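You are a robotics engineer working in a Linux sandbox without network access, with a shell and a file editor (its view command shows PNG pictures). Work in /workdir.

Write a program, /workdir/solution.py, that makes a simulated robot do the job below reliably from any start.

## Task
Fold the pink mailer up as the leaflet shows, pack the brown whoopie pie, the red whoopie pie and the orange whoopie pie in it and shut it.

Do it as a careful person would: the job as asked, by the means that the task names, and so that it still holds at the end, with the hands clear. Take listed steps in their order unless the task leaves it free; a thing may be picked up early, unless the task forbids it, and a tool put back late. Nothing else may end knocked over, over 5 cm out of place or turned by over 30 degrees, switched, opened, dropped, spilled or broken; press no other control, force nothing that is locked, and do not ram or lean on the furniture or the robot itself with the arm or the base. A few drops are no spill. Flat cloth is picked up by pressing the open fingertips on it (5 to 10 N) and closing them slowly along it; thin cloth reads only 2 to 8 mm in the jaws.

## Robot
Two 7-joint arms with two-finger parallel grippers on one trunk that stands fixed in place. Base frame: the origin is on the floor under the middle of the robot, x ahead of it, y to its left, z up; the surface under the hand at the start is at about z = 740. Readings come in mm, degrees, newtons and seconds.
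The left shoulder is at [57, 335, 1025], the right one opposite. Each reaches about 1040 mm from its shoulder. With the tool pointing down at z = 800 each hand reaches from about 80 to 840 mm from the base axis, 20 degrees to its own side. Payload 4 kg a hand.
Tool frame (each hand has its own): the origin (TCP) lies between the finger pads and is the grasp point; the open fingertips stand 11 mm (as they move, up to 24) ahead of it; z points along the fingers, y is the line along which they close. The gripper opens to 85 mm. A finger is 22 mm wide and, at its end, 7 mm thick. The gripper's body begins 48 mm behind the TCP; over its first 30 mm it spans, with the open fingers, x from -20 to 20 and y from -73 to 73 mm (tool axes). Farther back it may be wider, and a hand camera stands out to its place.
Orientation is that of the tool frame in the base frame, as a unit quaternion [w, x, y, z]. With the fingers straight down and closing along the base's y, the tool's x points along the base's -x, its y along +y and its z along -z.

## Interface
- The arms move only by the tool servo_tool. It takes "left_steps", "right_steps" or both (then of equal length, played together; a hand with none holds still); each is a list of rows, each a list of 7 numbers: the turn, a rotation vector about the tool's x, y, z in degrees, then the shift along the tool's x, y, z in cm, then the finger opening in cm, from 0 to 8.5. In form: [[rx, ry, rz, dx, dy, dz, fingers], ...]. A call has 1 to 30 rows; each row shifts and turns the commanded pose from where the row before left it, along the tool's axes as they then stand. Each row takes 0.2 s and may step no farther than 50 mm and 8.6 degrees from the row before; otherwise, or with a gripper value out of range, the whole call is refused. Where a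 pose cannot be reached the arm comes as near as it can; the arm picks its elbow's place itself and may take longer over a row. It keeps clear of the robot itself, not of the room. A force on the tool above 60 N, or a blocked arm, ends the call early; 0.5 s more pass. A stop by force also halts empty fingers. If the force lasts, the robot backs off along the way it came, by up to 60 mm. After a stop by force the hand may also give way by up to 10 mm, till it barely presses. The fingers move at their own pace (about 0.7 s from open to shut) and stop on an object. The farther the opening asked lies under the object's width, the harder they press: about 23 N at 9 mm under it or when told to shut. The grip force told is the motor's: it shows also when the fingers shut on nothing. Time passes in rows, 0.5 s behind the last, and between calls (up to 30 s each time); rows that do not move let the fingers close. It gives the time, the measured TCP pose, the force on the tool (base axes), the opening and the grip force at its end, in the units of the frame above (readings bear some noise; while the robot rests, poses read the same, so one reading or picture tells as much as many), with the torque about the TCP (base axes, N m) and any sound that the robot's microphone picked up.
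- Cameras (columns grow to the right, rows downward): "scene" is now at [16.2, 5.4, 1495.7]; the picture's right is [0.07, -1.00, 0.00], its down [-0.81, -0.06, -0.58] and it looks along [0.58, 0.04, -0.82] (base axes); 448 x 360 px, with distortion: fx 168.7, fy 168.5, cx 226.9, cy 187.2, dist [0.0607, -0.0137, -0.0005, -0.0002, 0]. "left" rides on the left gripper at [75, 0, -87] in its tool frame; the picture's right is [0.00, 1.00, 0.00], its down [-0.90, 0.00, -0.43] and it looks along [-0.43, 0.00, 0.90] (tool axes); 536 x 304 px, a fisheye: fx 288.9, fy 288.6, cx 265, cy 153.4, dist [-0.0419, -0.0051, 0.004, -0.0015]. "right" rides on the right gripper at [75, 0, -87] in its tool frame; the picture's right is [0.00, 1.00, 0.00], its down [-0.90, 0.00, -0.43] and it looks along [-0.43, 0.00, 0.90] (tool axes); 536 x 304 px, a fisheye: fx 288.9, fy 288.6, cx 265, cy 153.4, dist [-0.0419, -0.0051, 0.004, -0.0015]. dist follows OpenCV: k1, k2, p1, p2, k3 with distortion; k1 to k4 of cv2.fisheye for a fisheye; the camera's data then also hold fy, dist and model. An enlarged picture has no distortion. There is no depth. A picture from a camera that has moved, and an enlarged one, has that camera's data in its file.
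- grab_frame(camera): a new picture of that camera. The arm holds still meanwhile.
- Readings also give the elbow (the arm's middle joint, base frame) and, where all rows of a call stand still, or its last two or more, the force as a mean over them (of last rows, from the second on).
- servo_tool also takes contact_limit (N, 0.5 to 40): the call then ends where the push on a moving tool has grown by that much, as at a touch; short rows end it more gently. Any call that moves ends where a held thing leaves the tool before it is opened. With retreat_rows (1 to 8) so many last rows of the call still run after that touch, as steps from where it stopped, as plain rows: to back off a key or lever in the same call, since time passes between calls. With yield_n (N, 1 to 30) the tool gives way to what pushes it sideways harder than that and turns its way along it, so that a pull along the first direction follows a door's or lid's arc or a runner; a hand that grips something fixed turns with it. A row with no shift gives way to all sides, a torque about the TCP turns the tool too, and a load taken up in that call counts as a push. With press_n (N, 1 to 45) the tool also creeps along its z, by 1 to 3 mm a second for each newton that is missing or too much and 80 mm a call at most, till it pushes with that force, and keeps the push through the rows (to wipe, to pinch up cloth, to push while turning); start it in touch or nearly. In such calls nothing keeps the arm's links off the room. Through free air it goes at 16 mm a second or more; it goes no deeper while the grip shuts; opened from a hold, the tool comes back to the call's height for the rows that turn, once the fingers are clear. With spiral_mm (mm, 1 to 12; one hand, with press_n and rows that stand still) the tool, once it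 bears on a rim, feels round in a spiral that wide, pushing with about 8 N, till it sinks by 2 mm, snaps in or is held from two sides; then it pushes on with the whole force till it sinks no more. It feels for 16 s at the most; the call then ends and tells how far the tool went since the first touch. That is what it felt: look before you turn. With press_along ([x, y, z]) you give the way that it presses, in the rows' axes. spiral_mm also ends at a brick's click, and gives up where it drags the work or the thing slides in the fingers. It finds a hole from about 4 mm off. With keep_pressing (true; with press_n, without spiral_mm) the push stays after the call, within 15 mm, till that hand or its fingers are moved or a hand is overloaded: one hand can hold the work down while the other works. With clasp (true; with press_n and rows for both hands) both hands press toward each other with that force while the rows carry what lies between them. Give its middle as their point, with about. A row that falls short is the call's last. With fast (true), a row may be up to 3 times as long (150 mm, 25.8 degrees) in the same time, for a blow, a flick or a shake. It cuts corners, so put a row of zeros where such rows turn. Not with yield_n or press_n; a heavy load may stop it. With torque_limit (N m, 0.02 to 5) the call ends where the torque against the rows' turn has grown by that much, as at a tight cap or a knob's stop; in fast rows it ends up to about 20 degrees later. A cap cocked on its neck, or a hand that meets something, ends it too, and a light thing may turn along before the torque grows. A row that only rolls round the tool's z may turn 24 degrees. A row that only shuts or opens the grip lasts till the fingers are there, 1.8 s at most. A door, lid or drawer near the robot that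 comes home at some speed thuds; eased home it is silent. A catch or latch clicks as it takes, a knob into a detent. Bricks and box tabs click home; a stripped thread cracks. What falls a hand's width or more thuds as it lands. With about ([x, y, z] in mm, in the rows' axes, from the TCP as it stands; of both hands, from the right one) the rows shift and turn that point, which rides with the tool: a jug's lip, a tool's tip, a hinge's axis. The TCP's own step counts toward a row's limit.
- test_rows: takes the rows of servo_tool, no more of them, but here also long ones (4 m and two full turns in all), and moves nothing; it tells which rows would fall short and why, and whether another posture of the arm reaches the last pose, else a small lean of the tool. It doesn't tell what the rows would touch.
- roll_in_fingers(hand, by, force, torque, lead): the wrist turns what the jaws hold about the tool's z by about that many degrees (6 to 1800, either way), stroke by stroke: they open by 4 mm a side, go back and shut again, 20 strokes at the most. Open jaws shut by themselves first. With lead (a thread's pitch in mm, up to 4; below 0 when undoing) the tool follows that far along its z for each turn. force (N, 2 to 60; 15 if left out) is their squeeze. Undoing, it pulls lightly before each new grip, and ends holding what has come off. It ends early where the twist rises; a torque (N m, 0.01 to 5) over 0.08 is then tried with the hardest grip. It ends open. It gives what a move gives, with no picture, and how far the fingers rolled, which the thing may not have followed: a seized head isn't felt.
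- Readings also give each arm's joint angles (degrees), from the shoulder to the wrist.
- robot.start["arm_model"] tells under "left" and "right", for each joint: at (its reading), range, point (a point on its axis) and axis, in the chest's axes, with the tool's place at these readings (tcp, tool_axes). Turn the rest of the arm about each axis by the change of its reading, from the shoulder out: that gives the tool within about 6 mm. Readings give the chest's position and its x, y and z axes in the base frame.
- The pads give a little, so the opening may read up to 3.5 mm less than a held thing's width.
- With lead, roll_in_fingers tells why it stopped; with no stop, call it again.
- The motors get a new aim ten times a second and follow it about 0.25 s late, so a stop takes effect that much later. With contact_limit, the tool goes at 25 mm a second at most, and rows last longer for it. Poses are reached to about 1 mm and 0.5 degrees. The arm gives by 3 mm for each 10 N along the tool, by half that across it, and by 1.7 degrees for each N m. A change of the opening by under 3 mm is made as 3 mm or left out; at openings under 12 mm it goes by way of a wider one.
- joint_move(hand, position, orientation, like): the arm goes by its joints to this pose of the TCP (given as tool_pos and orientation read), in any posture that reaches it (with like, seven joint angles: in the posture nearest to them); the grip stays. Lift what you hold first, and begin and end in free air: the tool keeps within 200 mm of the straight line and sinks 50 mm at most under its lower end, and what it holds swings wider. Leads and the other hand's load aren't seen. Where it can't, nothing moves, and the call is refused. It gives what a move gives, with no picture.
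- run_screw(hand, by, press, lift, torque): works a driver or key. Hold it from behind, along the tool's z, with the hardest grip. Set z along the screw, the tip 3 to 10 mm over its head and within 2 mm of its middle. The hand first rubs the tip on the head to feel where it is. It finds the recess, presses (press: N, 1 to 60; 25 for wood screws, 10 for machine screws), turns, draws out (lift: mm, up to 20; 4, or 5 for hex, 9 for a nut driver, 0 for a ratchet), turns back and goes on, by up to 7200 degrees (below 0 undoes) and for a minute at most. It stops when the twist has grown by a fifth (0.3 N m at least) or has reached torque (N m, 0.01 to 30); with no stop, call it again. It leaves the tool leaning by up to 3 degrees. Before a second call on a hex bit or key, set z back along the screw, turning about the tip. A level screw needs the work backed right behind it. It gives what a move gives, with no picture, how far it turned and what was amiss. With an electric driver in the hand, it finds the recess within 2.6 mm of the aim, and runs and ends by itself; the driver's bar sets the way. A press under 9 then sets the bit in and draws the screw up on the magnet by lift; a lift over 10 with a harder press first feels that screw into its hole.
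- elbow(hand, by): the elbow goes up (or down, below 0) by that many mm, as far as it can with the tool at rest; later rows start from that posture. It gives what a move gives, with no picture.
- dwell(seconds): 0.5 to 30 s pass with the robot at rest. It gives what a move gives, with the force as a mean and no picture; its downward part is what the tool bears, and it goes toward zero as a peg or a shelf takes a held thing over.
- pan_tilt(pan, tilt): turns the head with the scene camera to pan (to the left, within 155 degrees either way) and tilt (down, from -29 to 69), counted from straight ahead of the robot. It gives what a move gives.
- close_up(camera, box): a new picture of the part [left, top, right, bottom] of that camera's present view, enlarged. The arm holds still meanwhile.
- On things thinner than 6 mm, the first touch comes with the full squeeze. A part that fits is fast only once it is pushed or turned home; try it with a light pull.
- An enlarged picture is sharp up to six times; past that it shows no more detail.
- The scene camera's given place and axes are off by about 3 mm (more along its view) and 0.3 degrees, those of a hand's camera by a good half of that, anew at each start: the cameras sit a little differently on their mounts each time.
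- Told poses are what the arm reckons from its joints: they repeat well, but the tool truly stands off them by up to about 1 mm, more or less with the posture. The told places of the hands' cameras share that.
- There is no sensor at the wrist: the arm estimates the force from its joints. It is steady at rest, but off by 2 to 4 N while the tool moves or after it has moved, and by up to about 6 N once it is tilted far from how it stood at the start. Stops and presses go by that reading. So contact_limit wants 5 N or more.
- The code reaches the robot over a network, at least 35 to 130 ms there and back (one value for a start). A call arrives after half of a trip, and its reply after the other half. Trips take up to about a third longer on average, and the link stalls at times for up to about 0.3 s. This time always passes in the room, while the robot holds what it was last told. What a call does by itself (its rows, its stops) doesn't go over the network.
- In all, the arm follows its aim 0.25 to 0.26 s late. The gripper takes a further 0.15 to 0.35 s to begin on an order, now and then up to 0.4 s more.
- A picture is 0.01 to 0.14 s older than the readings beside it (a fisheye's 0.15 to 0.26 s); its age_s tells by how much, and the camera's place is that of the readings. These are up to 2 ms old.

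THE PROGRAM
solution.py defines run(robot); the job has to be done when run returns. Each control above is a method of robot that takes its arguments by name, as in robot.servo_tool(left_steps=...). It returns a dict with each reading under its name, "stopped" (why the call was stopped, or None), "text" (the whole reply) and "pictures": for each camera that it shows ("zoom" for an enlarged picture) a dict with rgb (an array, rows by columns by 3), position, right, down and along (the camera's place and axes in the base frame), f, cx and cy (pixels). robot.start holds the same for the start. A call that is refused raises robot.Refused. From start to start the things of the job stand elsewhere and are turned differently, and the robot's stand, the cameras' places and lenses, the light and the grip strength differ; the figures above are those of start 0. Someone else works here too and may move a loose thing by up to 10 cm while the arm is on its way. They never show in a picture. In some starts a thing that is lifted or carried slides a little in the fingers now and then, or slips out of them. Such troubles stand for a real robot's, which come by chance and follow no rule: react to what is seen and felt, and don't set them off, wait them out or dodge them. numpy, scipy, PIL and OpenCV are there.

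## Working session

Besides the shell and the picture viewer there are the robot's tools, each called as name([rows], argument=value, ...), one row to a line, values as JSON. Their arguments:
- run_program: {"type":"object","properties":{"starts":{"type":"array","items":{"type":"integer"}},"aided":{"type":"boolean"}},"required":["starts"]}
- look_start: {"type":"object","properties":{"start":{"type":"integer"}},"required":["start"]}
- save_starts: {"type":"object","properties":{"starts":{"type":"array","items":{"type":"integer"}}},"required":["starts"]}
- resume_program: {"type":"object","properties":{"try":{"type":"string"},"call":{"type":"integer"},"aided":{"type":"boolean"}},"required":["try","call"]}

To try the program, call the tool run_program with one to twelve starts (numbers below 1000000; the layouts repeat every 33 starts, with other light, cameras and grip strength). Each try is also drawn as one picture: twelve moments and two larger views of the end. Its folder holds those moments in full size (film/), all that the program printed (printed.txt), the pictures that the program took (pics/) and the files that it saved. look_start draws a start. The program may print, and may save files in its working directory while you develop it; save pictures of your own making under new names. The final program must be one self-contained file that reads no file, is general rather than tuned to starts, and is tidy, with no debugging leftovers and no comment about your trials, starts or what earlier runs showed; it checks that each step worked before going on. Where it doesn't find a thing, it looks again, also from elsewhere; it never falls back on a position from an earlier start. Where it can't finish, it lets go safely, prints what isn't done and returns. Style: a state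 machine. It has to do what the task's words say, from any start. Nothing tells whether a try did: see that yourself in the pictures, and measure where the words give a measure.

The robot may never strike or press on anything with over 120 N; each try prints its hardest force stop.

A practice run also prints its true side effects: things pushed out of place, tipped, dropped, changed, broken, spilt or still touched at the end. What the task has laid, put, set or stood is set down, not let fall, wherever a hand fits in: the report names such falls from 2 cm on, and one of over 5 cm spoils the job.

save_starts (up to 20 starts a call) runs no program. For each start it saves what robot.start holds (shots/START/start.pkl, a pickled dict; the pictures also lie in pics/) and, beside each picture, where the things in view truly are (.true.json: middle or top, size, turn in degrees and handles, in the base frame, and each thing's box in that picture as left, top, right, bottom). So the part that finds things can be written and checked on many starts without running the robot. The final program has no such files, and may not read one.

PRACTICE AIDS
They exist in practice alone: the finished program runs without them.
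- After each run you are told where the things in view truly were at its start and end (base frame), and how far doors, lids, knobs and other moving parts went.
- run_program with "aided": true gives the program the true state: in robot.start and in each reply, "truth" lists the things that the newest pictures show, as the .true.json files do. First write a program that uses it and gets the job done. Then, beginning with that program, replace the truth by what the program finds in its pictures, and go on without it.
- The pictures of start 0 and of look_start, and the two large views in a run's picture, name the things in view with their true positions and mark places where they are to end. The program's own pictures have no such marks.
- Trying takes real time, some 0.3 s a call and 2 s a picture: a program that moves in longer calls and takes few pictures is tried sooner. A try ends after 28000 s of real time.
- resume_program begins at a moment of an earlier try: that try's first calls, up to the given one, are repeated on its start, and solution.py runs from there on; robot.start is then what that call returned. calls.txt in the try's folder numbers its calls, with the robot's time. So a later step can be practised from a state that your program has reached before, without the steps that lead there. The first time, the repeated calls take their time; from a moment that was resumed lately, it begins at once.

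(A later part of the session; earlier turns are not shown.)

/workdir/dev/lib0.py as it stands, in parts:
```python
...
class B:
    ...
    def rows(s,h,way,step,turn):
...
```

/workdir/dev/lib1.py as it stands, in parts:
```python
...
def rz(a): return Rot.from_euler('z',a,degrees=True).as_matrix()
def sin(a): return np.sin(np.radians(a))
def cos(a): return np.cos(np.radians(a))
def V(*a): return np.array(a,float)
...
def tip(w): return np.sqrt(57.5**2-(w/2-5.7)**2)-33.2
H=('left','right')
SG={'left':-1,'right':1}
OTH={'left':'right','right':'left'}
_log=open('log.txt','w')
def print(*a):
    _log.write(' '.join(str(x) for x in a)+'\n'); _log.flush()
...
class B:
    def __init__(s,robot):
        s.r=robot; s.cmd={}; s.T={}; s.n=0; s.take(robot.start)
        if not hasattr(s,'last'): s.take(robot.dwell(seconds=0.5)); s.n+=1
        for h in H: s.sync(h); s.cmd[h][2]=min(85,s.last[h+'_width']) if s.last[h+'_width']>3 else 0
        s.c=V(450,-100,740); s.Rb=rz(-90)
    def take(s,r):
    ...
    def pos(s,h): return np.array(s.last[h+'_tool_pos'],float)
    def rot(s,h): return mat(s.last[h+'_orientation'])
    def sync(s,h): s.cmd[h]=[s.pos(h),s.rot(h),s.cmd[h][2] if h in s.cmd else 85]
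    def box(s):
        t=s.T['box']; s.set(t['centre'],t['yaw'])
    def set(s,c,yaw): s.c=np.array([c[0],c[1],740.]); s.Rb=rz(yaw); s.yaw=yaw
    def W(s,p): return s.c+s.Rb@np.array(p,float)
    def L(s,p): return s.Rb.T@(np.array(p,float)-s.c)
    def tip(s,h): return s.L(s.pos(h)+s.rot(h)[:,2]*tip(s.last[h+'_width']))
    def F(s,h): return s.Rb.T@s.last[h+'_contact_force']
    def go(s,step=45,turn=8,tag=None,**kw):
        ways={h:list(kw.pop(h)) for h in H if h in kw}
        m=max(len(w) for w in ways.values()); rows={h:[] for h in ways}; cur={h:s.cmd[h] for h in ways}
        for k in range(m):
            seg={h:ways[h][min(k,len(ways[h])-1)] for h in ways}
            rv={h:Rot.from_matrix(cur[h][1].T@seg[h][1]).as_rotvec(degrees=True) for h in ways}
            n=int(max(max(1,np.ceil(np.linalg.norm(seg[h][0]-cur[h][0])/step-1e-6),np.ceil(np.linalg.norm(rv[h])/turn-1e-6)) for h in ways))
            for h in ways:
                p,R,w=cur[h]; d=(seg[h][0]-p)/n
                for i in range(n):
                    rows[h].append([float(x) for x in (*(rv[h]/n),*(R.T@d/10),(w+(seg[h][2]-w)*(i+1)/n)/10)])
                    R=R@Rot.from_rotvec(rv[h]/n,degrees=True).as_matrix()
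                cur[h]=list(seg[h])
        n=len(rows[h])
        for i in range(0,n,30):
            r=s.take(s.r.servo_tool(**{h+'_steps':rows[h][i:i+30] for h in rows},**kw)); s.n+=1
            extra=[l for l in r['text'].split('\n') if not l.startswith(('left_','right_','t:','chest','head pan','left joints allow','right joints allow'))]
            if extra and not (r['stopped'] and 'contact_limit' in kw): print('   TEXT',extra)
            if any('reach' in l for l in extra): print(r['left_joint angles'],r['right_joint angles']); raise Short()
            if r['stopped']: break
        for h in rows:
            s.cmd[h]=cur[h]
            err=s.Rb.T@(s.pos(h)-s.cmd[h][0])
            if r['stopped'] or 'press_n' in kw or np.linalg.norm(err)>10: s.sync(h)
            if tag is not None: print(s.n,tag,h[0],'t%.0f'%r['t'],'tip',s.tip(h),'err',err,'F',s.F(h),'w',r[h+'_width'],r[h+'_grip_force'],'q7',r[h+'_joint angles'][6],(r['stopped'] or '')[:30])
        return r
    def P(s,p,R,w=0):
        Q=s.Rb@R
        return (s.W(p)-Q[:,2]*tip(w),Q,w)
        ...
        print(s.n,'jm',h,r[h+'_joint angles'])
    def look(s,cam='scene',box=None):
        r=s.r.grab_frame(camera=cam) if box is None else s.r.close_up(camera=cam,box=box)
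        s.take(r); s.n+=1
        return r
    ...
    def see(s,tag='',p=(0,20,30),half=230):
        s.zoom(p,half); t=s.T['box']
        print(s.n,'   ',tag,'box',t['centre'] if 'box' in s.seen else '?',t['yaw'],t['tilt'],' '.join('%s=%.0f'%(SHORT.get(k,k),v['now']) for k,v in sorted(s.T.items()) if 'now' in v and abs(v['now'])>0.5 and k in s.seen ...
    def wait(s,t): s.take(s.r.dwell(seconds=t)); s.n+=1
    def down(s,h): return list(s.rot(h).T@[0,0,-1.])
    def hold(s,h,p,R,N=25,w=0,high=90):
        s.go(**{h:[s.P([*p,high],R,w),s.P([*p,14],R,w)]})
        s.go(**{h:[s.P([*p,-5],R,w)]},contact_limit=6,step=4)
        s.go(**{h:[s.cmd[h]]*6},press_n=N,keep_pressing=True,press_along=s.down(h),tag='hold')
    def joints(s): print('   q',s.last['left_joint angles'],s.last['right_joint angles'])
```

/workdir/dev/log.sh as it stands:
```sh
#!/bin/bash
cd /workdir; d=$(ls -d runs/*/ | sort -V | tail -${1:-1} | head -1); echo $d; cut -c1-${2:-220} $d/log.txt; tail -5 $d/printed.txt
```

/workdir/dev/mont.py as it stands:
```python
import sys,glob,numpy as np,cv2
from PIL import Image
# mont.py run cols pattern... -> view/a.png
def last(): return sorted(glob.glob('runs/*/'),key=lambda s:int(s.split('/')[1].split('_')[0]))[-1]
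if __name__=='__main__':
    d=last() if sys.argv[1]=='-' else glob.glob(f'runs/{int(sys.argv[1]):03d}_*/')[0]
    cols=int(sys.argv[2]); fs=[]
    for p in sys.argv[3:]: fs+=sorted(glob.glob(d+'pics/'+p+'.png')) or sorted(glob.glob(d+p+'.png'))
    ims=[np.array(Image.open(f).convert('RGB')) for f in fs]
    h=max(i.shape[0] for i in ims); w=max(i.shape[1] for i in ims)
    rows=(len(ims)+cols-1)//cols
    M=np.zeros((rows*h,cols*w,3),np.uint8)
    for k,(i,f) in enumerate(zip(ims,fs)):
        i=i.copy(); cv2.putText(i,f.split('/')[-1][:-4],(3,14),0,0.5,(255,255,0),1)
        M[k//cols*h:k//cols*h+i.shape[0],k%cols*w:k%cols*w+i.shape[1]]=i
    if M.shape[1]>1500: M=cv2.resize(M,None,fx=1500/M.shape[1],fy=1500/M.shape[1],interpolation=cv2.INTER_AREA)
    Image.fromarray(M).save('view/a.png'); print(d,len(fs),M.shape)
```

View /workdir/view/b.png

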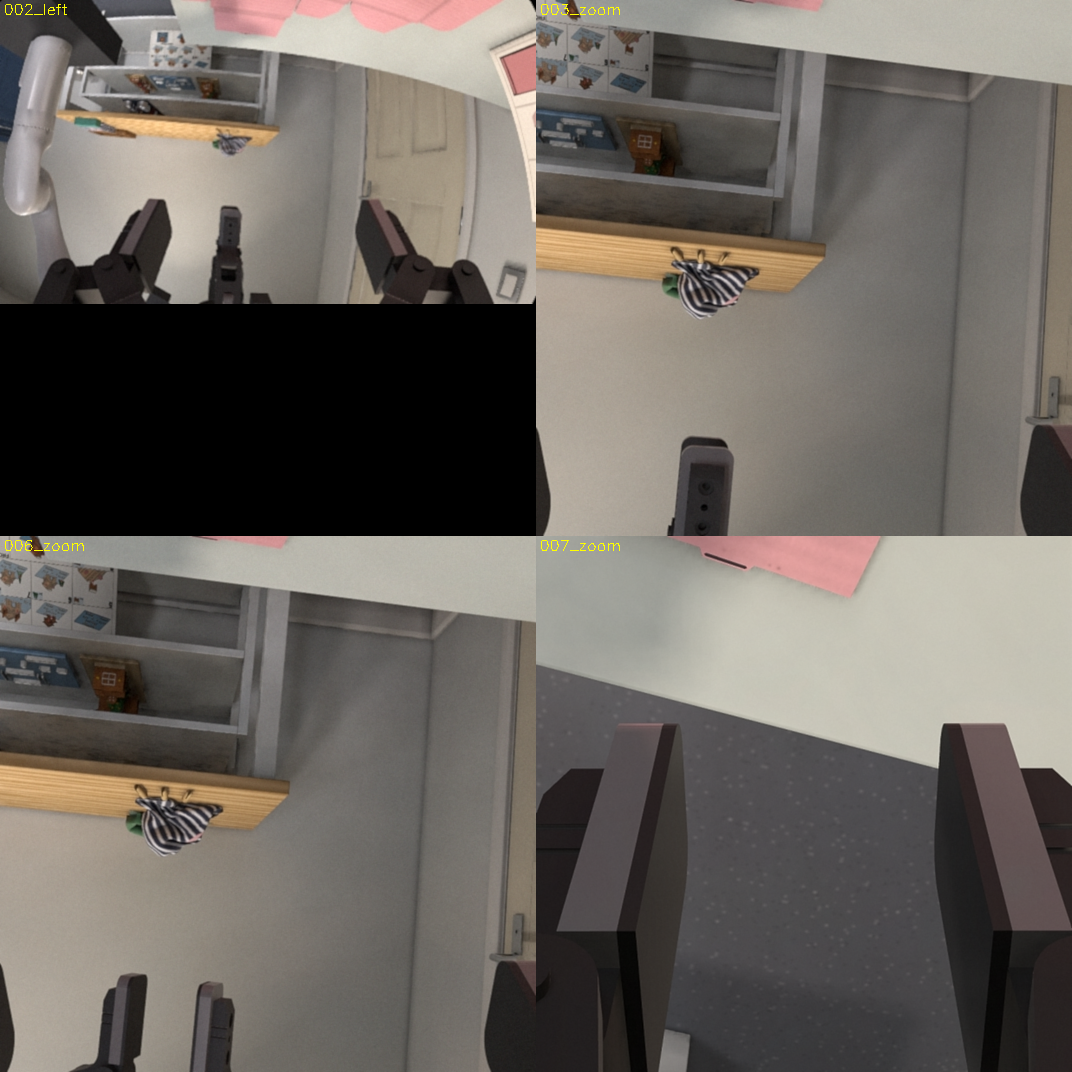

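```bash
cd /workdir && python3 - <<'E'
s=open('dev/lib1.py').read()
a=s.index("    def sync(s,h)"); b=s.index("    def box(s)")
s=s[:a]+'''    def sync(s,h):
        R=s.rot(h); back=-R[:,2]; n=np.hypot(*back[:2])+1e-12
        lean=back[:2]/n*np.degrees(np.arctan2(n,back[2]))
        x=swing(lean).T@R[:,0]; psi=np.degrees(np.arctan2(x[1],x[0]))
        ref=s.cmd[h][5] if h in s.cmd else -SG[h]*(-s.last[h+'_joint angles'][6]-35)
        psi+=360*round((ref-psi)/360)
        w=s.cmd[h][6] if h in s.cmd else (min(85,s.last[h+'_width']) if s.last[h+'_width']>3 else 0)
        s.cmd[h]=V(*(s.pos(h)+R[:,2]*tip(w)),*lean,psi,w)
'''+s[b:]
s=s.replace("for h in H: s.sync(h); s.cmd[h][2]=min(85,s.last[h+'_width']) if s.last[h+'_width']>3 else 0","for h in H: s.sync(h)")
s=s.replace("H=('left','right')","""H=('left','right')
def swing(l): return Rot.from_rotvec([-l[1],l[0],0],degrees=True).as_matrix()
def frame(q):
    R=swing(q[3:5])@rz(q[5])@np.diag([1.,-1,-1]); return q[:3]-R[:,2]*tip(q[6]),R""")
a=s.index("    def go(s"); b=s.index("        n=len(rows[h])")
s=s[:a]+'''    def go(s,step=45,turn=8,tag=None,**kw):
        ways={h:list(kw.pop(h)) for h in H if h in kw}
        m=max(len(w) for w in ways.values()); rows={h:[] for h in ways}; cur={h:s.cmd[h] for h in ways}
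        for k in range(m):
            seg={h:ways[h][min(k,len(ways[h])-1)] for h in ways}
            n=1
            for h in ways:
                d=seg[h]-cur[h]; ang=np.hypot(*d[3:5])+abs(d[5])
                n=int(max(n,np.ceil(np.linalg.norm(d[:3])/step-1e-6),np.ceil(ang/turn-1e-6)))
            for h in ways:
                p,R=frame(cur[h])
                for i in range(1,n+1):
                    q=cur[h]+(seg[h]-cur[h])*i/n; p2,R2=frame(q)
                    rows[h].append([float(x) for x in (*Rot.from_matrix(R.T@R2).as_rotvec(degrees=True),*(R.T@(p2-p)/10),q[6]/10)])
                    p,R=p2,R2
                cur[h]=seg[h]
'''+s[b:]
s=s.replace("err=s.Rb.T@(s.pos(h)-s.cmd[h][0])","err=s.Rb.T@(s.pos(h)-frame(s.cmd[h])[0])")
s=s.replace("or np.linalg.norm(err)>10: s.sync(h)","or free: s.sync(h)").replace("def go(s,step=45,turn=8,tag=None,**kw)","def go(s,step=45,turn=8,tag=None,free=False,**kw)")
a=s.index("    def P(s"); b=s.index("    def look(s")
s=s[:a]+'''    def P(s,h,p,lean=(0,0),spin=0,w=0):
        psi=s.yaw-90-SG[h]*spin
        lo=-215 if h=='left' else -145
        return V(*s.W(p),*(s.Rb[:2,:2]@lean),(psi-lo)%360+lo,w)
    def up(s,h,dz,w=None):
        q=s.cmd[h]+[0,0,dz,0,0,0,0]
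        if w is not None: q[6]=w
        return q
'''+s[b:]
a=s.index("    def hold(s"); b=s.index("    def joints(s")
s=s[:a]+'''    def hold(s,h,p,lean,spin=0,N=25,w=0,high=90):
        s.go(**{h:[s.P(h,[*p,high],lean,spin,w)]},free=True)
        s.go(**{h:[s.P(h,[*p,18],lean,spin,w)]})
        s.go(**{h:[s.P(h,[*p,-5],lean,spin,w)]},contact_limit=6,step=4)
        s.go(**{h:[s.cmd[h]]*6},press_n=N,keep_pressing=True,press_along=s.down(h),tag='hold')
'''+s[b:]
s=s.replace("s.c=V(450,-100,740); s.Rb=rz(-90)","s.set((450,-100),-90)")
open('dev/lib1.py','w').write(s)
E
cat > dev/e9.py <<'E'
def main(b):
    b.look(); b.box(); R,L='right','left'
    b.go(right=[b.P(R,[20,285,200],(0,0),270)],left=[b.P(L,[-55,-15,150],(-60,0))],free=True,tag='start'); b.joints()
    b.hold(L,(-55,-15),(-60,0),N=30)
    X=0
    b.go(right=[b.P(R,[X,275,10],(0,0),270)])
    b.go(right=[b.P(R,[X,275,-.5],(0,0),270)],step=4)
    b.go(right=[b.P(R,[X,263.5,-.5],(0,0),270)]*2,step=3,tag='preload')
    b.see()
    def at(th,r,lean): return b.P(R,[X,51.5+r*cos(th)+6.5,r*sin(th)-.5],(0,lean),270)
    for th,r,lean in ((2,205,0),(5,205,0),(10,204,0),(20,202,0),(30,200,0),(45,195,0),(60,190,0),(75,180,10),(85,150,25),(90,100,30),(90,50,30)):
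        b.go(right=[at(th,r,lean)],step=4 if th<12 else 15,tag='%d %d'%(th,r)); b.see()
    b.joints()
E
cat dev/lib1.py dev/e9.py > solution.py
```

```text
(no output)
```

run_program(starts=[17], aided=true)

```text
start 17: the program ran to its end; ended at 11 s after 3 calls; force stops 0; side effects: none; picture: runs/018_start17/film.png
truly, at the start (base frame, mm): pink mailer middle [457.0, -144.0, 741.0], turned -88.0 degrees; brown whoopie pie middle [658.0, 90.0, 766.0], turned 121.0 degrees; pink mailer inside top [461.0, -144.0, 743.0], turned -88.0 degrees; red whoopie pie middle [599.0, 150.0, 766.0], turned 135.0 degrees; orange whoopie pie middle [540.0, 209.0, 766.0], turned 149.0 degrees; berry cream round middle [670.0, 328.0, 750.0], turned 90.0 degrees; pink mailer right outer wall middle [461.0, -277.0, 741.0], turned to -0.0 degrees (shut 90.0, open 0.0); pink mailer right back ear middle [539.0, -265.0, 741.0], turned to 0.0 degrees (shut 90.0, open 0.0); pink mailer right wall top middle [461.0, -309.0, 741.0], turned to -0.0 degrees (shut 90.0, open 0.0); serving board middle [599.0, 150.0, 745.0], turned 135.0 degrees; vanilla cream round middle [671.0, 412.0, 750.0], turned 90.0 degrees; pink mailer back wall middle [538.0, -142.0, 741.0], turned to -0.0 degrees (shut 90.0, open 0.0); pink mailer right inner wall middle [462.0, -341.0, 741.0], turned to -0.0 degrees (shut 90.0, open 0.0); pink mailer right front ear middle [381.0, -269.0, 741.0], turned to -0.0 degrees (shut 90.0, open 0.0); pink mailer right lid wing middle [620.0, -253.0, 741.0], turned to 0.0 degrees (shut 90.0, open 0.0); pink mailer front wall middle [377.0, -147.0, 741.0], turned to 0.0 degrees (shut 90.0, open 0.0)
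truly, at the end (base frame, mm): pink mailer middle [457.0, -144.0, 741.0], turned -88.0 degrees; brown whoopie pie middle [658.0, 90.0, 766.0], turned 121.0 degrees; pink mailer inside top [461.0, -144.0, 743.0], turned -88.0 degrees; red whoopie pie middle [599.0, 150.0, 766.0], turned 135.0 degrees; orange whoopie pie middle [540.0, 209.0, 766.0], turned 149.0 degrees; pink mailer left outer wall middle [453.0, -12.0, 741.0], turned to -0.0 degrees (shut 90.0, open 0.0); pink mailer left front ear middle [374.0, -24.0, 741.0], turned to -0.0 degrees (shut 90.0, open 0.0); pink mailer left wall top middle [452.0, 20.0, 741.0], turned to -0.0 degrees (shut 90.0, open 0.0); pink mailer front wall middle [377.0, -147.0, 741.0], turned to 0.0 degrees (shut 90.0, open 0.0); pink mailer left back ear middle [533.0, -20.0, 741.0], turned to 0.0 degrees (shut 90.0, open 0.0); pink mailer left inner wall middle [451.0, 52.0, 741.0], turned to -0.0 degrees (shut 90.0, open 0.0); pink mailer back wall middle [538.0, -142.0, 741.0], turned to -0.0 degrees (shut 90.0, open 0.0); pink mailer tuck flap middle [692.0, -138.0, 741.0], turned to -0.0 degrees (shut 90.0, open 0.0); pink mailer left lid wing middle [613.0, -27.0, 741.0], turned to 0.0 degrees (shut 90.0, open 0.0); pink mailer lid middle [616.0, -140.0, 741.0], turned to -0.0 degrees (shut 90.0, open 0.0); leaflet middle [941.0, -249.0, 873.0], turned -104.0 degrees
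truly, parts that move: pink mailer right outer wall turns from 90 (shut) to 0 (open) degrees: -0 at the start, -0 to -0 on the way, -0 at the end; pink mailer right back ear turns from 90 (shut) to 0 (open) degrees: 0 at the start, 0 to 0 on the way, 0 at the end; pink mailer right wall top turns from 90 (shut) to 0 (open) degrees: -0 at the start, -0 to -0 on the way, -0 at the end; pink mailer back wall turns from 90 (shut) to 0 (open) degrees: -0 at the start, -0 to -0 on the way, -0 at the end; pink mailer right inner wall turns from 90 (shut) to 0 (open) degrees: -0 at the start, -0 to -0 on the way, -0 at the end; pink mailer right front ear turns from 90 (shut) to 0 (open) degrees: -0 at the start, -0 to -0 on the way, -0 at the end; pink mailer right lid wing turns from 90 (shut) to 0 (open) degrees: 0 at the start, 0 to 0 on the way, 0 at the end; pink mailer front wall turns from 90 (shut) to 0 (open) degrees: 0 at the start, 0 to 0 on the way, 0 at the end
```

```bash
cd /workdir && dev/log.sh 1 300; python3 dev/mont.py - 4 '*zoom'
```

```text
runs/018_start17/
   TEXT ['right hand out of reach, approached as far as the arm can: row 4 (row 4: joint 4 at its end (1 is at the shoulder); short by 10.0 mm and 8.0 degrees)']
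[-21.7, 66.9, -69.7, 115.5, 43.5, 3.3, 123.3] [15.4, 68.8, 49.6, 2.0, -48.9, 109.3, -93.9]
ABORTTraceback (most recent call last):
  File "/workdir/dev/mont.py", line 10, in <module>
    h=max(i.shape[0] for i in ims); w=max(i.shape[1] for i in ims)
ValueError: max() iterable argument is empty
```

```bash
cd /workdir && sed -i 's/b.P(R,\[20,285,200\]/b.P(R,[40,270,70]/; s/    X=0/    X=40/' dev/e9.py && cat dev/lib1.py dev/e9.py > solution.py
```

```text
(no output)
```

run_program(starts=[17], aided=true)

```text
start 17: the program ran to its end; ended at 37 s after 34 calls; force stops 0; side effects: pie box is still touched; pie box left side is still touched; picture: runs/019_start17/film.png
truly, at the start (base frame, mm): pink mailer middle [457.0, -144.0, 741.0], turned -88.0 degrees; brown whoopie pie middle [658.0, 90.0, 766.0], turned 121.0 degrees; pink mailer inside top [461.0, -144.0, 743.0], turned -88.0 degrees; red whoopie pie middle [599.0, 150.0, 766.0], turned 135.0 degrees; orange whoopie pie middle [540.0, 209.0, 766.0], turned 149.0 degrees; berry cream round middle [670.0, 328.0, 750.0], turned 90.0 degrees; pink mailer right outer wall middle [461.0, -277.0, 741.0], turned to -0.0 degrees (shut 90.0, open 0.0); pink mailer right back ear middle [539.0, -265.0, 741.0], turned to 0.0 degrees (shut 90.0, open 0.0); pink mailer right wall top middle [461.0, -309.0, 741.0], turned to -0.0 degrees (shut 90.0, open 0.0); serving board middle [599.0, 150.0, 745.0], turned 135.0 degrees; vanilla cream round middle [671.0, 412.0, 750.0], turned 90.0 degrees; pink mailer back wall middle [538.0, -142.0, 741.0], turned to -0.0 degrees (shut 90.0, open 0.0); pink mailer right inner wall middle [462.0, -341.0, 741.0], turned to -0.0 degrees (shut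 90.0, open 0.0); pink mailer right front ear middle [381.0, -269.0, 741.0], turned to -0.0 degrees (shut 90.0, open 0.0); pink mailer right lid wing middle [620.0, -253.0, 741.0], turned to 0.0 degrees (shut 90.0, open 0.0); pink mailer front wall middle [377.0, -147.0, 741.0], turned to 0.0 degrees (shut 90.0, open 0.0)
truly, at the end (base frame, mm): pink mailer middle [457.0, -145.0, 742.0], turned -88.0 degrees; brown whoopie pie middle [658.0, 90.0, 766.0], turned 121.0 degrees; pink mailer inside top [461.0, -144.0, 743.0], turned -88.0 degrees; red whoopie pie middle [599.0, 150.0, 766.0], turned 135.0 degrees; orange whoopie pie middle [540.0, 209.0, 766.0], turned 149.0 degrees; pink mailer left outer wall middle [454.0, -12.0, 741.0], turned to -0.1 degrees (shut 90.0, open 0.0); pink mailer back wall middle [538.0, -142.0, 742.0], turned to -0.0 degrees (shut 90.0, open 0.0); pink mailer left front ear middle [375.0, -24.0, 742.0], turned to 0.0 degrees (shut 90.0, open 0.0); pink mailer left wall top middle [453.0, 20.0, 741.0], turned to 1.2 degrees (shut 90.0, open 0.0); pink mailer front wall middle [377.0, -147.0, 742.0], turned to 0.0 degrees (shut 90.0, open 0.0); pink mailer left back ear middle [533.0, -20.0, 742.0], turned to -0.0 degrees (shut 90.0, open 0.0); pink mailer right back ear middle [540.0, -265.0, 742.0], turned to -0.0 degrees (shut 90.0, open 0.0); pink mailer lid middle [617.0, -140.0, 742.0], turned to 0.0 degrees (shut 90.0, open 0.0); pink mailer left inner wall middle [452.0, 52.0, 742.0], turned to -0.0 degrees (shut 90.0, open 0.0); pink mailer right outer wall middle [461.0, -277.0, 742.0], turned to -0.0 degrees (shut 90.0, open 0.0); pink mailer right lid wing middle [620.0, -253.0, 742.0], turned to -0.0 degrees (shut 90.0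, open 0.0)
truly, parts that move: pink mailer right outer wall turns from 90 (shut) to 0 (open) degrees: -0 at the start, -0 to -0 on the way, -0 at the end; pink mailer right back ear turns from 90 (shut) to 0 (open) degrees: 0 at the start, 0 to 0 on the way, -0 at the end; pink mailer right wall top turns from 90 (shut) to 0 (open) degrees: -0 at the start, -0 to -0 on the way, -0 at the end; pink mailer back wall turns from 90 (shut) to 0 (open) degrees: -0 at the start, -0 to -0 on the way, -0 at the end; pink mailer right inner wall turns from 90 (shut) to 0 (open) degrees: -0 at the start, -0 to -0 on the way, -0 at the end; pink mailer right front ear turns from 90 (shut) to 0 (open) degrees: -0 at the start, -0 to -0 on the way, 0 at the end; pink mailer right lid wing turns from 90 (shut) to 0 (open) degrees: 0 at the start, 0 to 0 on the way, -0 at the end; pink mailer front wall turns from 90 (shut) to 0 (open) degrees: 0 at the start, 0 to 0 on the way, 0 at the end
```

```bash
cd /workdir && dev/log.sh 1 300; python3 dev/mont.py - 4 '*zoom'
```

```text
runs/019_start17/
3 start l t10 tip [-54.9 -15.5 150.4] err [ 0.1 -0.6  0.4] F [1.  1.7 2.4] w 0.0 21.9 q7 122.9 
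3 start r t10 tip [ 40.  269.6  69.9] err [ 0.  -0.4 -0.1] F [0.5 0.7 0.5] w 0.0 21.9 q7 -96.7 
   q [-21.6, 66.6, -69.2, 115.9, 43.8, 2.3, 122.9] [16.2, 63.8, 11.4, 38.8, -10.5, 77.9, -96.7]
7 hold l t15 tip [-55.1 -14.9   8.6] err [ 0.5  1.3 -3.4] F [-0.7 -6.7 29.5] w 0.0 21.6 q7 127.4 
10 preload r t19 tip [ 40.3 264.8   2.6] err [0.4 1.2 3.1] F [0.3 1.6 2.3] w 0.0 22.0 q7 -96.0 
12      box [457.0, -144.0, 742.0] -88.0 0 Lt=1
13 2 205 r t21 tip [ 40.  262.8   6.8] err [ 0.1 -0.1  0.1] F [ 0.1 -0.2 -0.7] w 0.0 22.2 q7 -96.0 
14      box [457.0, -144.0, 742.0] -88.0 0 Lt=1
15 5 205 r t22 tip [ 39.6 261.9  17.7] err [-0.3 -0.3  0.3] F [-0.6 -0.3  0.1] w 0.0 21.9 q7 -96.1 
16      box [457.0, -144.0, 742.0] -88.0 0 Lt=1
17 10 204 r t24 tip [ 39.8 258.6  35.5] err [-0.2 -0.3  0.6] F [ 1.1 -0.3 -1.2] w 0.0 21.6 q7 -96.1 
18      box [457.0, -144.0, 742.0] -88.0 0 Lt=1
19 20 202 r t26 tip [ 40.3 248.2  68.3] err [ 0.4  0.3 -0.3] F [-0.2  0.3 -0.4] w 0.0 21.8 q7 -96.2 
20      box [457.0, -144.0, 742.0] -88.0 0 Lt=1
21 30 200 r t28 tip [ 40.2 230.9  99.2] err [ 0.3 -0.5 -0.3] F [-0.3  0.1  0.1] w 0.0 22.0 q7 -96.2 
22      box [457.0, -144.0, 742.0] -88.0 0 Lt=1
23 45 195 r t29 tip [ 40.3 196.2 136.8] err [ 0.4  0.2 -0.6] F [ 0.8  0.5 -0.7] w 0.0 21.6 q7 -96.4 
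24      box [457.0, -144.0, 742.0] -88.0 0 Lt=1
25 60 190 r t31 tip [ 39.8 153.2 164.6] err [-0.1  0.1  0.5] F [ 0.3  0.6 -1.4] w 0.0 21.8 q7 -97.0 
26      box [457.0, -144.0, 742.0] -88.0 0 Lt=1
27 75 180 r t32 tip [ 40.  105.2 173.6] err [-0.1  0.5  0.3] F [-0.3 -0.4  0.1] w 0.0 21.6 q7 -97.4 
28      box [457.0, -144.0, 742.0] -88.0 0 Lt=1
29 85 150 r t34 tip [ 40.4  71.4 149. ] err [0.4 0.2 0.1] F [-0.7 -0.2  0.3] w 0.0 21.6 q7 -97.0 
30      box [457.0, -144.0, 742.0] -88.0 0 Lt=1
31 90 100 r t36 tip [39.5 57.9 98.8] err [-0.5 -0.2 -0.6] F [-0.7 -0.2 -0.5] w 0.0 22.3 q7 -96.2 
32      box [457.0, -144.0, 742.0] -88.0 0 Lt=1
33 90 50 r t37 tip [40.  58.1 49.1] err [-0.  -0.1 -0.3] F [-1.2 -0.4  0.4] w 0.0 21.8 q7 -95.4 
34      box [457.0, -145.0, 742.0] -88.0 0 Lt=1
   q [-13.4, 76.5, -51.0, 113.6, 49.8, -11.0, 127.4] [17.9, 60.6, 9.7, 58.9, -12.8, 90.9, -95.4]
runs/019_start17/ 12 (899, 1500, 3)
```

```bash
cd /workdir && cat > dev/e10.py <<'E'
def main(b):
    b.look(); b.box(); R,L='right','left'
    b.go(right=[b.P(R,[40,270,70],(0,0),270)],free=True)
    b.hold(L,(-30,0),(-30,0),N=40)
    def probe(name,p,n,spin,half,z=-.5):
        p=V(*p); n=V(*n)
        at=lambda d,z: b.P(R,[*(p+n*(half+d)),z],(0,0),spin)
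        b.go(right=[b.up(R,40),at(8,40)],free=True); b.go(right=[at(8,8)]); b.go(right=[at(8,z),at(2,z)],step=4)
        out=[]
        for d in (0,-1,-2,-3,-4,-6,-8):
            b.go(right=[at(d,z)]*2); t=b.tip(R); out.append('%d:%.1f/z%.1f/F%.1f'%(d,(t[:2]-p)@n-half,t[2],b.F(R)[:2]@n))
            if t[2]>2: break
        print(name,' '.join(out)); b.go(right=[at(8,z)],step=4)
    probe('flap end',(40,260.5),(0,1),270,6.5)
    probe('flap end z-2',(40,260.5),(0,1),270,6.5,-2)
    probe('flap end side face',(40,260.5),(0,1),180,11)
    probe('flap side',(87.5,228),(1,0),180,6.5)
    probe('wing side',(141,170),(1,0),180,6.5)
    probe('inner',(224.7,30),(1,0),180,6.5)
    probe('inner z-2',(224.7,30),(1,0),180,6.5,-2)
    probe('inner side face',(224.7,30),(1,0),90,11)
    probe('ear',(147.5,80),(1,0),180,6.5)
    probe('front',(50,-109.3),(0,-1),90,6.5)
    b.see()
E
cat dev/lib1.py dev/e10.py > solution.py
```

```text
(no output)
```

run_program(starts=[17], aided=true)

```text
start 17: the program ran to its end; ended at 157 s after 118 calls; force stops 0; side effects: pie box is still touched; picture: runs/020_start17/film.png
truly, at the start (base frame, mm): pink mailer middle [457.0, -144.0, 741.0], turned -88.0 degrees; brown whoopie pie middle [658.0, 90.0, 766.0], turned 121.0 degrees; pink mailer inside top [461.0, -144.0, 743.0], turned -88.0 degrees; red whoopie pie middle [599.0, 150.0, 766.0], turned 135.0 degrees; orange whoopie pie middle [540.0, 209.0, 766.0], turned 149.0 degrees; berry cream round middle [670.0, 328.0, 750.0], turned 90.0 degrees; pink mailer right outer wall middle [461.0, -277.0, 741.0], turned to -0.0 degrees (shut 90.0, open 0.0); pink mailer right back ear middle [539.0, -265.0, 741.0], turned to 0.0 degrees (shut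 90.0, open 0.0); pink mailer right wall top middle [461.0, -309.0, 741.0], turned to -0.0 degrees (shut 90.0, open 0.0); serving board middle [599.0, 150.0, 745.0], turned 135.0 degrees; vanilla cream round middle [671.0, 412.0, 750.0], turned 90.0 degrees; pink mailer back wall middle [538.0, -142.0, 741.0], turned to -0.0 degrees (shut 90.0, open 0.0); pink mailer right inner wall middle [462.0, -341.0, 741.0], turned to -0.0 degrees (shut 90.0, open 0.0); pink mailer right front ear middle [381.0, -269.0, 741.0], turned to -0.0 degrees (shut 90.0, open 0.0); pink mailer right lid wing middle [620.0, -253.0, 741.0], turned to 0.0 degrees (shut 90.0, open 0.0); pink mailer front wall middle [377.0, -147.0, 741.0], turned to 0.0 degrees (shut 90.0, open 0.0)
truly, at the end (base frame, mm): pink mailer middle [461.0, -148.0, 741.0], turned -87.0 degrees; brown whoopie pie middle [658.0, 90.0, 766.0], turned 121.0 degrees; pink mailer inside top [465.0, -148.0, 743.0], turned -87.0 degrees; red whoopie pie middle [599.0, 150.0, 766.0], turned 135.0 degrees; orange whoopie pie middle [540.0, 209.0, 766.0], turned 149.0 degrees; pink mailer front wall middle [380.0, -152.0, 742.0], turned to 0.1 degrees (shut 90.0, open 0.0); pink mailer left outer wall middle [455.0, -16.0, 742.0], turned to 0.1 degrees (shut 90.0, open 0.0); pink mailer back wall middle [541.0, -145.0, 742.0], turned to 0.0 degrees (shut 90.0, open 0.0); pink mailer right front ear middle [387.0, -274.0, 742.0], turned to 0.0 degrees (shut 90.0, open 0.0); pink mailer left front ear middle [376.0, -29.0, 742.0], turned to 0.1 degrees (shut 90.0, open 0.0); pink mailer left back ear middle [534.0, -22.0, 742.0], turned to 0.1 degrees (shut 90.0, open 0.0); pink mailer left wall top middle [453.0, 16.0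, 742.0], turned to -0.0 degrees (shut 90.0, open 0.0); pink mailer left inner wall middle [452.0, 48.0, 742.0], turned to -0.0 degrees (shut 90.0, open 0.0); pink mailer right outer wall middle [466.0, -281.0, 742.0], turned to 0.0 degrees (shut 90.0, open 0.0); pink mailer lid middle [620.0, -141.0, 742.0], turned to -0.0 degrees (shut 90.0, open 0.0); pink mailer right wall top middle [468.0, -313.0, 742.0], turned to -0.0 degrees (shut 90.0, open 0.0)
truly, parts that move: pink mailer right outer wall turns from 90 (shut) to 0 (open) degrees: -0 at the start, -0 to -0 on the way, 0 at the end; pink mailer right back ear turns from 90 (shut) to 0 (open) degrees: 0 at the start, 0 to 0 on the way, 0 at the end; pink mailer right wall top turns from 90 (shut) to 0 (open) degrees: -0 at the start, -0 to -0 on the way, -0 at the end; pink mailer back wall turns from 90 (shut) to 0 (open) degrees: -0 at the start, -0 to 0.4 on the way, 0 at the end; pink mailer right inner wall turns from 90 (shut) to 0 (open) degrees: -0 at the start, -0 to -0 on the way, 0 at the end; pink mailer right front ear turns from 90 (shut) to 0 (open) degrees: -0 at the start, -0 to -0 on the way, 0 at the end; pink mailer right lid wing turns from 90 (shut) to 0 (open) degrees: 0 at the start, -0.1 to 0.6 on the way, 0.4 at the end; pink mailer front wall turns from 90 (shut) to 0 (open) degrees: 0 at the start, 0 to 0.1 on the way, 0.1 at the end
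```

```bash
cd /workdir && dev/log.sh 1 300
```

```text
runs/020_start17/
7 hold l t18 tip [-27.8  -0.5   3.2] err [ 0.5  0.5 -2.1] F [-11.1  -5.6  40.9] w 0.0 19.3 q7 96.2 
flap end 0:0.5/z-0.1/F2.3 -1:0.4/z-0.1/F3.8 -2:0.3/z0.3/F4.7 -3:0.0/z0.3/F6.3 -4:-0.1/z0.5/F6.8 -6:-0.4/z1.3/F9.8 -8:-1.0/z1.7/F12.2
flap end z-2 0:1.0/z-0.2/F1.9 -1:0.4/z-0.2/F4.1 -2:0.1/z-0.2/F5.3 -3:-0.2/z-0.2/F6.5 -4:-0.2/z-0.2/F6.7 -6:-0.7/z-0.1/F10.8 -8:-1.2/z0.5/F12.0
flap end side face 0:0.7/z-0.2/F2.4 -1:0.8/z-0.2/F2.9 -2:0.7/z-0.1/F4.5 -3:0.9/z0.9/F5.8 -4:0.9/z1.3/F8.9 -6:0.6/z2.8/F11.0
flap side 0:6.4/z-0.1/F5.9 -1:5.7/z-0.0/F6.4 -2:5.3/z0.2/F6.3 -3:4.7/z-0.0/F7.4 -4:4.1/z-0.0/F8.2 -6:3.4/z-0.0/F8.5 -8:2.6/z-0.0/F9.2
wing side 0:3.2/z-0.0/F3.7 -1:3.0/z0.3/F4.6 -2:2.9/z0.1/F4.7 -3:2.7/z0.6/F6.3 -4:2.4/z0.7/F7.2 -6:2.0/z0.6/F8.2 -8:1.1/z0.7/F9.7
inner 0:2.2/z-0.1/F6.5 -1:2.1/z-0.1/F8.1 -2:1.9/z-0.1/F9.6 -3:1.9/z-0.1/F9.6 -4:1.8/z-0.1/F11.0 -6:1.5/z-0.0/F13.6 -8:1.2/z0.1/F16.6
inner z-2 0:2.7/z-0.0/F4.7 -1:2.7/z-0.0/F5.2 -2:2.5/z-0.0/F6.4 -3:2.4/z-0.0/F7.7 -4:2.2/z-0.0/F9.0 -6:1.9/z-0.2/F11.6 -8:1.4/z-0.2/F14.9
inner side face 0:3.5/z-0.2/F5.3 -1:3.5/z-0.1/F6.8 -2:3.4/z-0.1/F8.2 -3:3.5/z-0.1/F9.5 -4:3.4/z-0.1/F10.9 -6:3.4/z-0.0/F13.8 -8:3.4/z-0.0/F16.6
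ear 0:2.9/z0.1/F5.5 -1:2.7/z-0.2/F6.9 -2:2.5/z-0.2/F8.4 -3:2.5/z-0.2/F8.3 -4:2.4/z-0.2/F9.7 -6:2.0/z-0.0/F11.9 -8:1.7/z-0.0/F14.0
front 0:1.8/z-0.2/F2.2 -1:1.8/z-0.2/F3.6 -2:1.9/z-0.3/F5.1 -3:1.9/z-0.3/F6.6 -4:1.9/z-0.3/F8.1 -6:1.9/z-0.3/F11.5 -8:1.9/z-0.3/F14.6
118      box [461.0, -148.0, 741.0] -87.0 0 
```

```bash
cd /workdir
cat > dev/s1.py <<'E'
R,L='right','left'
def preload(b,h,at,N):
    b.go(**{h:[at(9,45)]},free=True); b.go(**{h:[at(9,8)]}); b.go(**{h:[at(9,-1.8),at(5,-1.8)]},step=4)
    n=at(1,0)[:3]-at(0,0)[:3]; f0=b.last[h+'_contact_force']@n; d=5
    while d>-20:
        f=b.last[h+'_contact_force']@n
        if f>N-.7: break
        d-=np.clip((N-f)/1.4,1,4); b.go(**{h:[at(d,-1.8)]},step=2)
    print('preload',h,'d %.1f f0 %.1f f %.1f'%(d,f0,f),b.tip(h))
    return d
def front(b,N=13):
    b.hold(R,(-25,35),(35,15),N=40)
    X=-25
    at=lambda d,z:b.P(L,[X,-109.3-11-d,z],(0,0),180)
    d=preload(b,L,at,N)
    e=b.tip(L)[1]+11+109.3
    def arc(th,dd,lean=0):
        return b.P(L,[X,-51.5+e-57.8*cos(th)-11*cos(lean)+dd,57.8*sin(th)-.5-11*sin(lean)],(0,-lean),180)
    k=-d-e
    for th,dd,lean in ((3,k,0),(6,k,0),(10,k,0),(15,k,0),(20,k*.8,0),(30,k*.6,5),(45,k*.5,10),(60,k*.5,15)):
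        b.go(left=[arc(th,dd,lean)],step=3,tag=str(th)); b.see()
def main(b):
    b.look(); b.box()
    front(b)
E
cat dev/lib1.py dev/s1.py > solution.py
```

```text
(no output)
```

run_program(starts=[19], aided=true)

```text
start 19: the program ran to its end; ended at 29 s after 30 calls; force stops 0; side effects: pie box is still touched; pie box front is still touched; picture: runs/021_start19/film.png
truly, at the start (base frame, mm): pink mailer middle [475.0, -177.0, 741.0], turned -83.0 degrees; brown whoopie pie middle [543.0, 138.0, 766.0], turned -38.0 degrees; pink mailer inside top [479.0, -176.0, 743.0], turned -83.0 degrees; red whoopie pie middle [620.0, 104.0, 766.0], turned -24.0 degrees; orange whoopie pie middle [696.0, 70.0, 766.0], turned -10.0 degrees; serving board middle [620.0, 104.0, 745.0], turned -24.0 degrees; pink mailer left inner wall middle [451.0, 18.0, 741.0], turned to 0.0 degrees (shut 90.0, open 0.0); pink mailer left wall top middle [455.0, -13.0, 741.0], turned to -0.0 degrees (shut 90.0, open 0.0); pink mailer left back ear middle [539.0, -46.0, 741.0], turned to 0.0 degrees (shut 90.0, open 0.0); pink mailer right outer wall middle [492.0, -308.0, 741.0], turned to -0.0 degrees (shut 90.0, open 0.0); pink mailer left outer wall middle [459.0, -45.0, 741.0], turned to -0.0 degrees (shut 90.0, open 0.0); pink mailer right back ear middle [569.0, -289.0, 741.0], turned to 0.0 degrees (shut 90.0, open 0.0); pink mailer back wall middle [556.0, -167.0, 741.0], turned to -0.0 degrees (shut 90.0, open 0.0); pink mailer right wall top middle [496.0, -341.0, 741.0], turned to -0.0 degrees (shut 90.0, open 0.0); pink mailer right front ear middle [412.0, -308.0, 741.0], turned to -0.0 degrees (shut 90.0, open 0.0); pink mailer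 left lid wing middle [620.0, -45.0, 741.0], turned to 0.0 degrees (shut 90.0, open 0.0)
truly, at the end (base frame, mm): pink mailer middle [478.0, -176.0, 742.0], turned -83.0 degrees; brown whoopie pie middle [543.0, 138.0, 766.0], turned -38.0 degrees; pink mailer inside top [482.0, -176.0, 743.0], turned -83.0 degrees; red whoopie pie middle [620.0, 104.0, 766.0], turned -24.0 degrees; orange whoopie pie middle [696.0, 70.0, 766.0], turned -10.0 degrees; pink mailer back wall middle [558.0, -166.0, 742.0], turned to 0.7 degrees (shut 90.0, open 0.0); pink mailer front wall middle [412.0, -185.0, 767.0], turned to 58.7 degrees (shut 90.0, open 0.0); pink mailer left front ear middle [397.0, -63.0, 766.0], turned to 0.0 degrees (shut 90.0, open 0.0); pink mailer left back ear middle [541.0, -45.0, 742.0], turned to 0.2 degrees (shut 90.0, open 0.0); pink mailer lid middle [636.0, -156.0, 742.0], turned to -0.0 degrees (shut 90.0, open 0.0); pink mailer left outer wall middle [461.0, -45.0, 742.0], turned to 1.2 degrees (shut 90.0, open 0.0); pink mailer right back ear middle [572.0, -288.0, 742.0], turned to 0.1 degrees (shut 90.0, open 0.0); pink mailer right outer wall middle [494.0, -308.0, 742.0], turned to 1.1 degrees (shut 90.0, open 0.0); pink mailer right front ear middle [428.0, -306.0, 766.0], turned to 0.0 degrees (shut 90.0, open 0.0); pink mailer left lid wing middle [622.0, -44.0, 742.0], turned to 0.0 degrees (shut 90.0, open 0.0); pink mailer left wall top middle [457.0, -13.0, 743.0], turned to -0.0 degrees (shut 90.0, open 0.0)
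truly, parts that move: pink mailer left inner wall turns from 90 (shut) to 0 (open) degrees: 0 at the start, 0 to 0 on the way, 0 at the end; pink mailer left wall top turns from 90 (shut) to 0 (open) degrees: -0 at the start, -0 to -0 on the way, -0 at the end; pink mailer left back ear turns from 90 (shut) to 0 (open) degrees: 0 at the start, 0 to 0.2 on the way, 0.2 at the end; pink mailer right outer wall turns from 90 (shut) to 0 (open) degrees: -0 at the start, -0 to 1.3 on the way, 1.1 at the end; pink mailer left outer wall turns from 90 (shut) to 0 (open) degrees: -0 at the start, -0 to 1.4 on the way, 1.2 at the end; pink mailer right back ear turns from 90 (shut) to 0 (open) degrees: 0 at the start, 0 to 0.1 on the way, 0.1 at the end; pink mailer back wall turns from 90 (shut) to 0 (open) degrees: -0 at the start, -0 to 6 on the way, 0.7 at the end; pink mailer right wall top turns from 90 (shut) to 0 (open) degrees: -0 at the start, -0 to -0 on the way, -0 at the end
```

```bash
cd /workdir && dev/log.sh 1 300
```

```text
runs/021_start19/
5 hold r t6 tip [-24.9  35.2   5.9] err [ 0.5 -0.4 -2.2] F [  3.3 -11.   39.7] w 0.0 16.1 q7 163.1 
preload left d -10.6 f0 3.8 f 13.0 [ -25.1 -117.9   -2.6]
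14 3 l t20 tip [ -25.  -118.     0.1] err [ 0.1 -8.1 -2.4] F [ -0.2 -11.1   0.3] w 0.0 10.5 q7 -55.2 
16      box [477.0, -177.0, 741.0] -83.0 0 F=2
17 6 l t21 tip [ -24.8 -117.6    2.9] err [ 0.3 -8.  -2.7] F [ -1.1 -11.4  -1.2] w 0.0 10.5 q7 -55.3 
18      box [477.0, -176.0, 742.0] -83.0 0 F=5
19 10 l t22 tip [ -24.9 -117.1    7.4] err [ 0.2 -8.  -2.2] F [ -0.7 -11.3  -0.3] w 0.0 10.0 q7 -55.3 
20      box [477.0, -176.0, 743.0] -83.0 1 B=1 F=6
21 15 l t23 tip [ -25.  -116.7   11.1] err [ 0.1 -8.6 -3.4] F [ -0.5 -11.2  -0.5] w 0.0 10.4 q7 -55.2 
22      box [477.0, -176.0, 743.0] -83.0 2 B=2 F=8 Lo=1
23 20 l t24 tip [ -25.3 -115.8   16.6] err [-0.2 -7.6 -2.7] F [-1.9 -9.9 -2.6] w 0.0 10.1 q7 -55.4 
24      box [477.0, -176.0, 745.0] -83.0 4 B=4 F=9 Lo=1 Ro=1
25 30 l t25 tip [ -25.1 -113.6   25.3] err [ 0.  -8.2 -2.2] F [-1.7 -9.9 -1.3] w 0.0 10.0 q7 -59.3 
26      box [478.0, -176.0, 747.0] -83.0 6 B=6 F=12 Lo=1 Ro=1
27 45 l t27 tip [ -25.  -104.    36.6] err [ 0.1 -7.1 -1.8] F [-0.5 -9.9  1.4] w 0.0 10.1 q7 -62.4 
28      box [478.0, -176.0, 744.0] -83.0 2 B=2 F=37 Lo=1 Ro=1
29 60 l t29 tip [-25.1 -88.7  45.6] err [-0.  -4.1 -1.1] F [-1.7 -8.2  0. ] w 0.0 10.2 q7 -65.2 
30      box [478.0, -176.0, 742.0] -83.0 0 B=1 F=59 Lo=1 Ro=1
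```

```bash
cd /workdir && python3 - <<'E'
s=open('dev/lib1.py').read()
s=s.replace("t=s.T['box']; s.set(t['centre'],t['yaw'])","""t=s.T['box']; ys=[]
        for k in ('front wall','back wall','left outer wall','right outer wall','lid'):
            if k in s.seen:
                a=s.T[k]['axis']; ys.append((np.degrees(np.arctan2(a[1],a[0]))-t['yaw']+45)%90-45)
        s.set(t['centre'],t['yaw']+(np.clip(np.mean(ys),-.5,.5) if ys else 0))""")
open('dev/lib1.py','w').write(s)
E
cat > dev/s1.py <<'E'
R,L='right','left'
def preload(b,h,at,N):
    b.go(**{h:[at(9,45)]},free=True); b.go(**{h:[at(9,8)]}); b.go(**{h:[at(9,-1.8),at(5,-1.8)]},step=4)
    n=at(1,0)[:3]-at(0,0)[:3]; f0=b.last[h+'_contact_force']@n; d=5
    while d>-20:
        f=b.last[h+'_contact_force']@n
        if f>N-.7: break
        d-=np.clip((N-f)/1.4,1,4); b.go(**{h:[at(d,-1.8)]},step=2)
    print('preload',h,'d %.1f f0 %.1f f %.1f'%(d,f0,f),b.tip(h))
    return d
def wall(b,h,s,X,th,r,lean,spin,half):
    y=51.5+r*cos(th)+1.5*sin(th)+half*cos(lean); z=1.5+r*sin(th)-1.5*cos(th)-half*sin(lean)
    return b.P(h,[X,s*y,z],(0,s*lean),spin)
def wall_angle(b,h,s,lean,half):
    t=b.tip(h); y=s*t[1]-half*cos(lean)-51.5; z=t[2]+half*sin(lean)-1.5
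    return np.degrees(np.arctan2(z,y)+np.arcsin(1.5/np.hypot(y,z)))
def overfold(b,h,s,X,lean,spin,half,goal=146):
    th=goal
    b.go(**{h:[wall(b,h,s,X,a,47,lean,spin,half) for a in np.linspace(100,goal,6)]},step=10)
    for _ in range(4):
        a=wall_angle(b,h,s,lean,half); print('  overfold %.1f'%a,b.F(h))
        if a>goal-1 or np.linalg.norm(b.F(h))>26: break
        th+=min(6,(goal-a)*1.4); b.go(**{h:[wall(b,h,s,X,th,47,lean,spin,half)]},step=3)
    b.see('over'); b.wait(8)
    b.go(**{h:[wall(b,h,s,X,a,47,lean,spin,half) for a in np.linspace(goal,75,6)]},step=15)
def front(b,N=13):
    b.hold(R,(-22,13),(35,0),N=38)
    X=-28
    at=lambda d,z:b.P(L,[X,-109.3-11-d,z],(0,0),180)
    d=preload(b,L,at,N)
    e=b.tip(L)[1]+11+109.3; k=-d-e
    def arc(th,dd,lean=0):
        return b.P(L,[X,-51.5+e-57.8*cos(th)-11*cos(lean)+dd,57.8*sin(th)-.5-11*sin(lean)],(0,-lean),180)
    b.go(left=[arc(*a) for a in ((3,k,0),(10,k,0),(20,k*.8,0),(30,k*.6,5),(45,k*.5,10),(60,k*.5,15))],step=4,tag='lift')
    b.see(); b.box()
    b.go(left=[wall(b,L,-1,X,a,r,15,180,11) for a,r in ((75,52),(90,47))],step=10)
    overfold(b,L,-1,X,15,180,11)
    b.go(left=[b.up(L,100)],right=[b.up(R,100)],free=True)
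    b.go(left=[b.P(L,[-200,0,200],(-30,0),0)],right=[b.P(R,[200,0,200],(0,0),0)],free=True)
    b.see('front done'); b.box()
def back(b,N=6.5):
    X=-40
    b.go(right=[b.P(R,[100,200,100],(0,0),270)],free=True)
    b.hold(L,(-88,-25),(-50,0),90,N=38,high=120)
    at=lambda d,z:b.P(R,[X,260.5+6.5+d,z],(0,0),270)
    d=preload(b,R,at,N)
    def arc(th,r,lean): return b.P(R,[X,51.5+r*cos(th)+6.5,r*sin(th)-.5],(0,lean),270)
    r0=209+d
    for th,r,lean in ((2,r0,0),(5,r0,0),(10,r0-1,0),(20,r0-3,0),(30,200,0),(45,195,0),(60,190,0),(75,180,10),(85,150,25),(90,100,30),(90,47,30)):
        b.go(right=[arc(th,r,lean)],step=4 if th<12 else 15,tag='%d %d'%(th,r)); b.see()
    overfold(b,R,1,X,20,270,6.5)
    b.see('back done')
def main(b):
    b.look(); b.box()
    front(b); back(b)
E
cat dev/lib1.py dev/s1.py > solution.py
```

```text
(no output)
```

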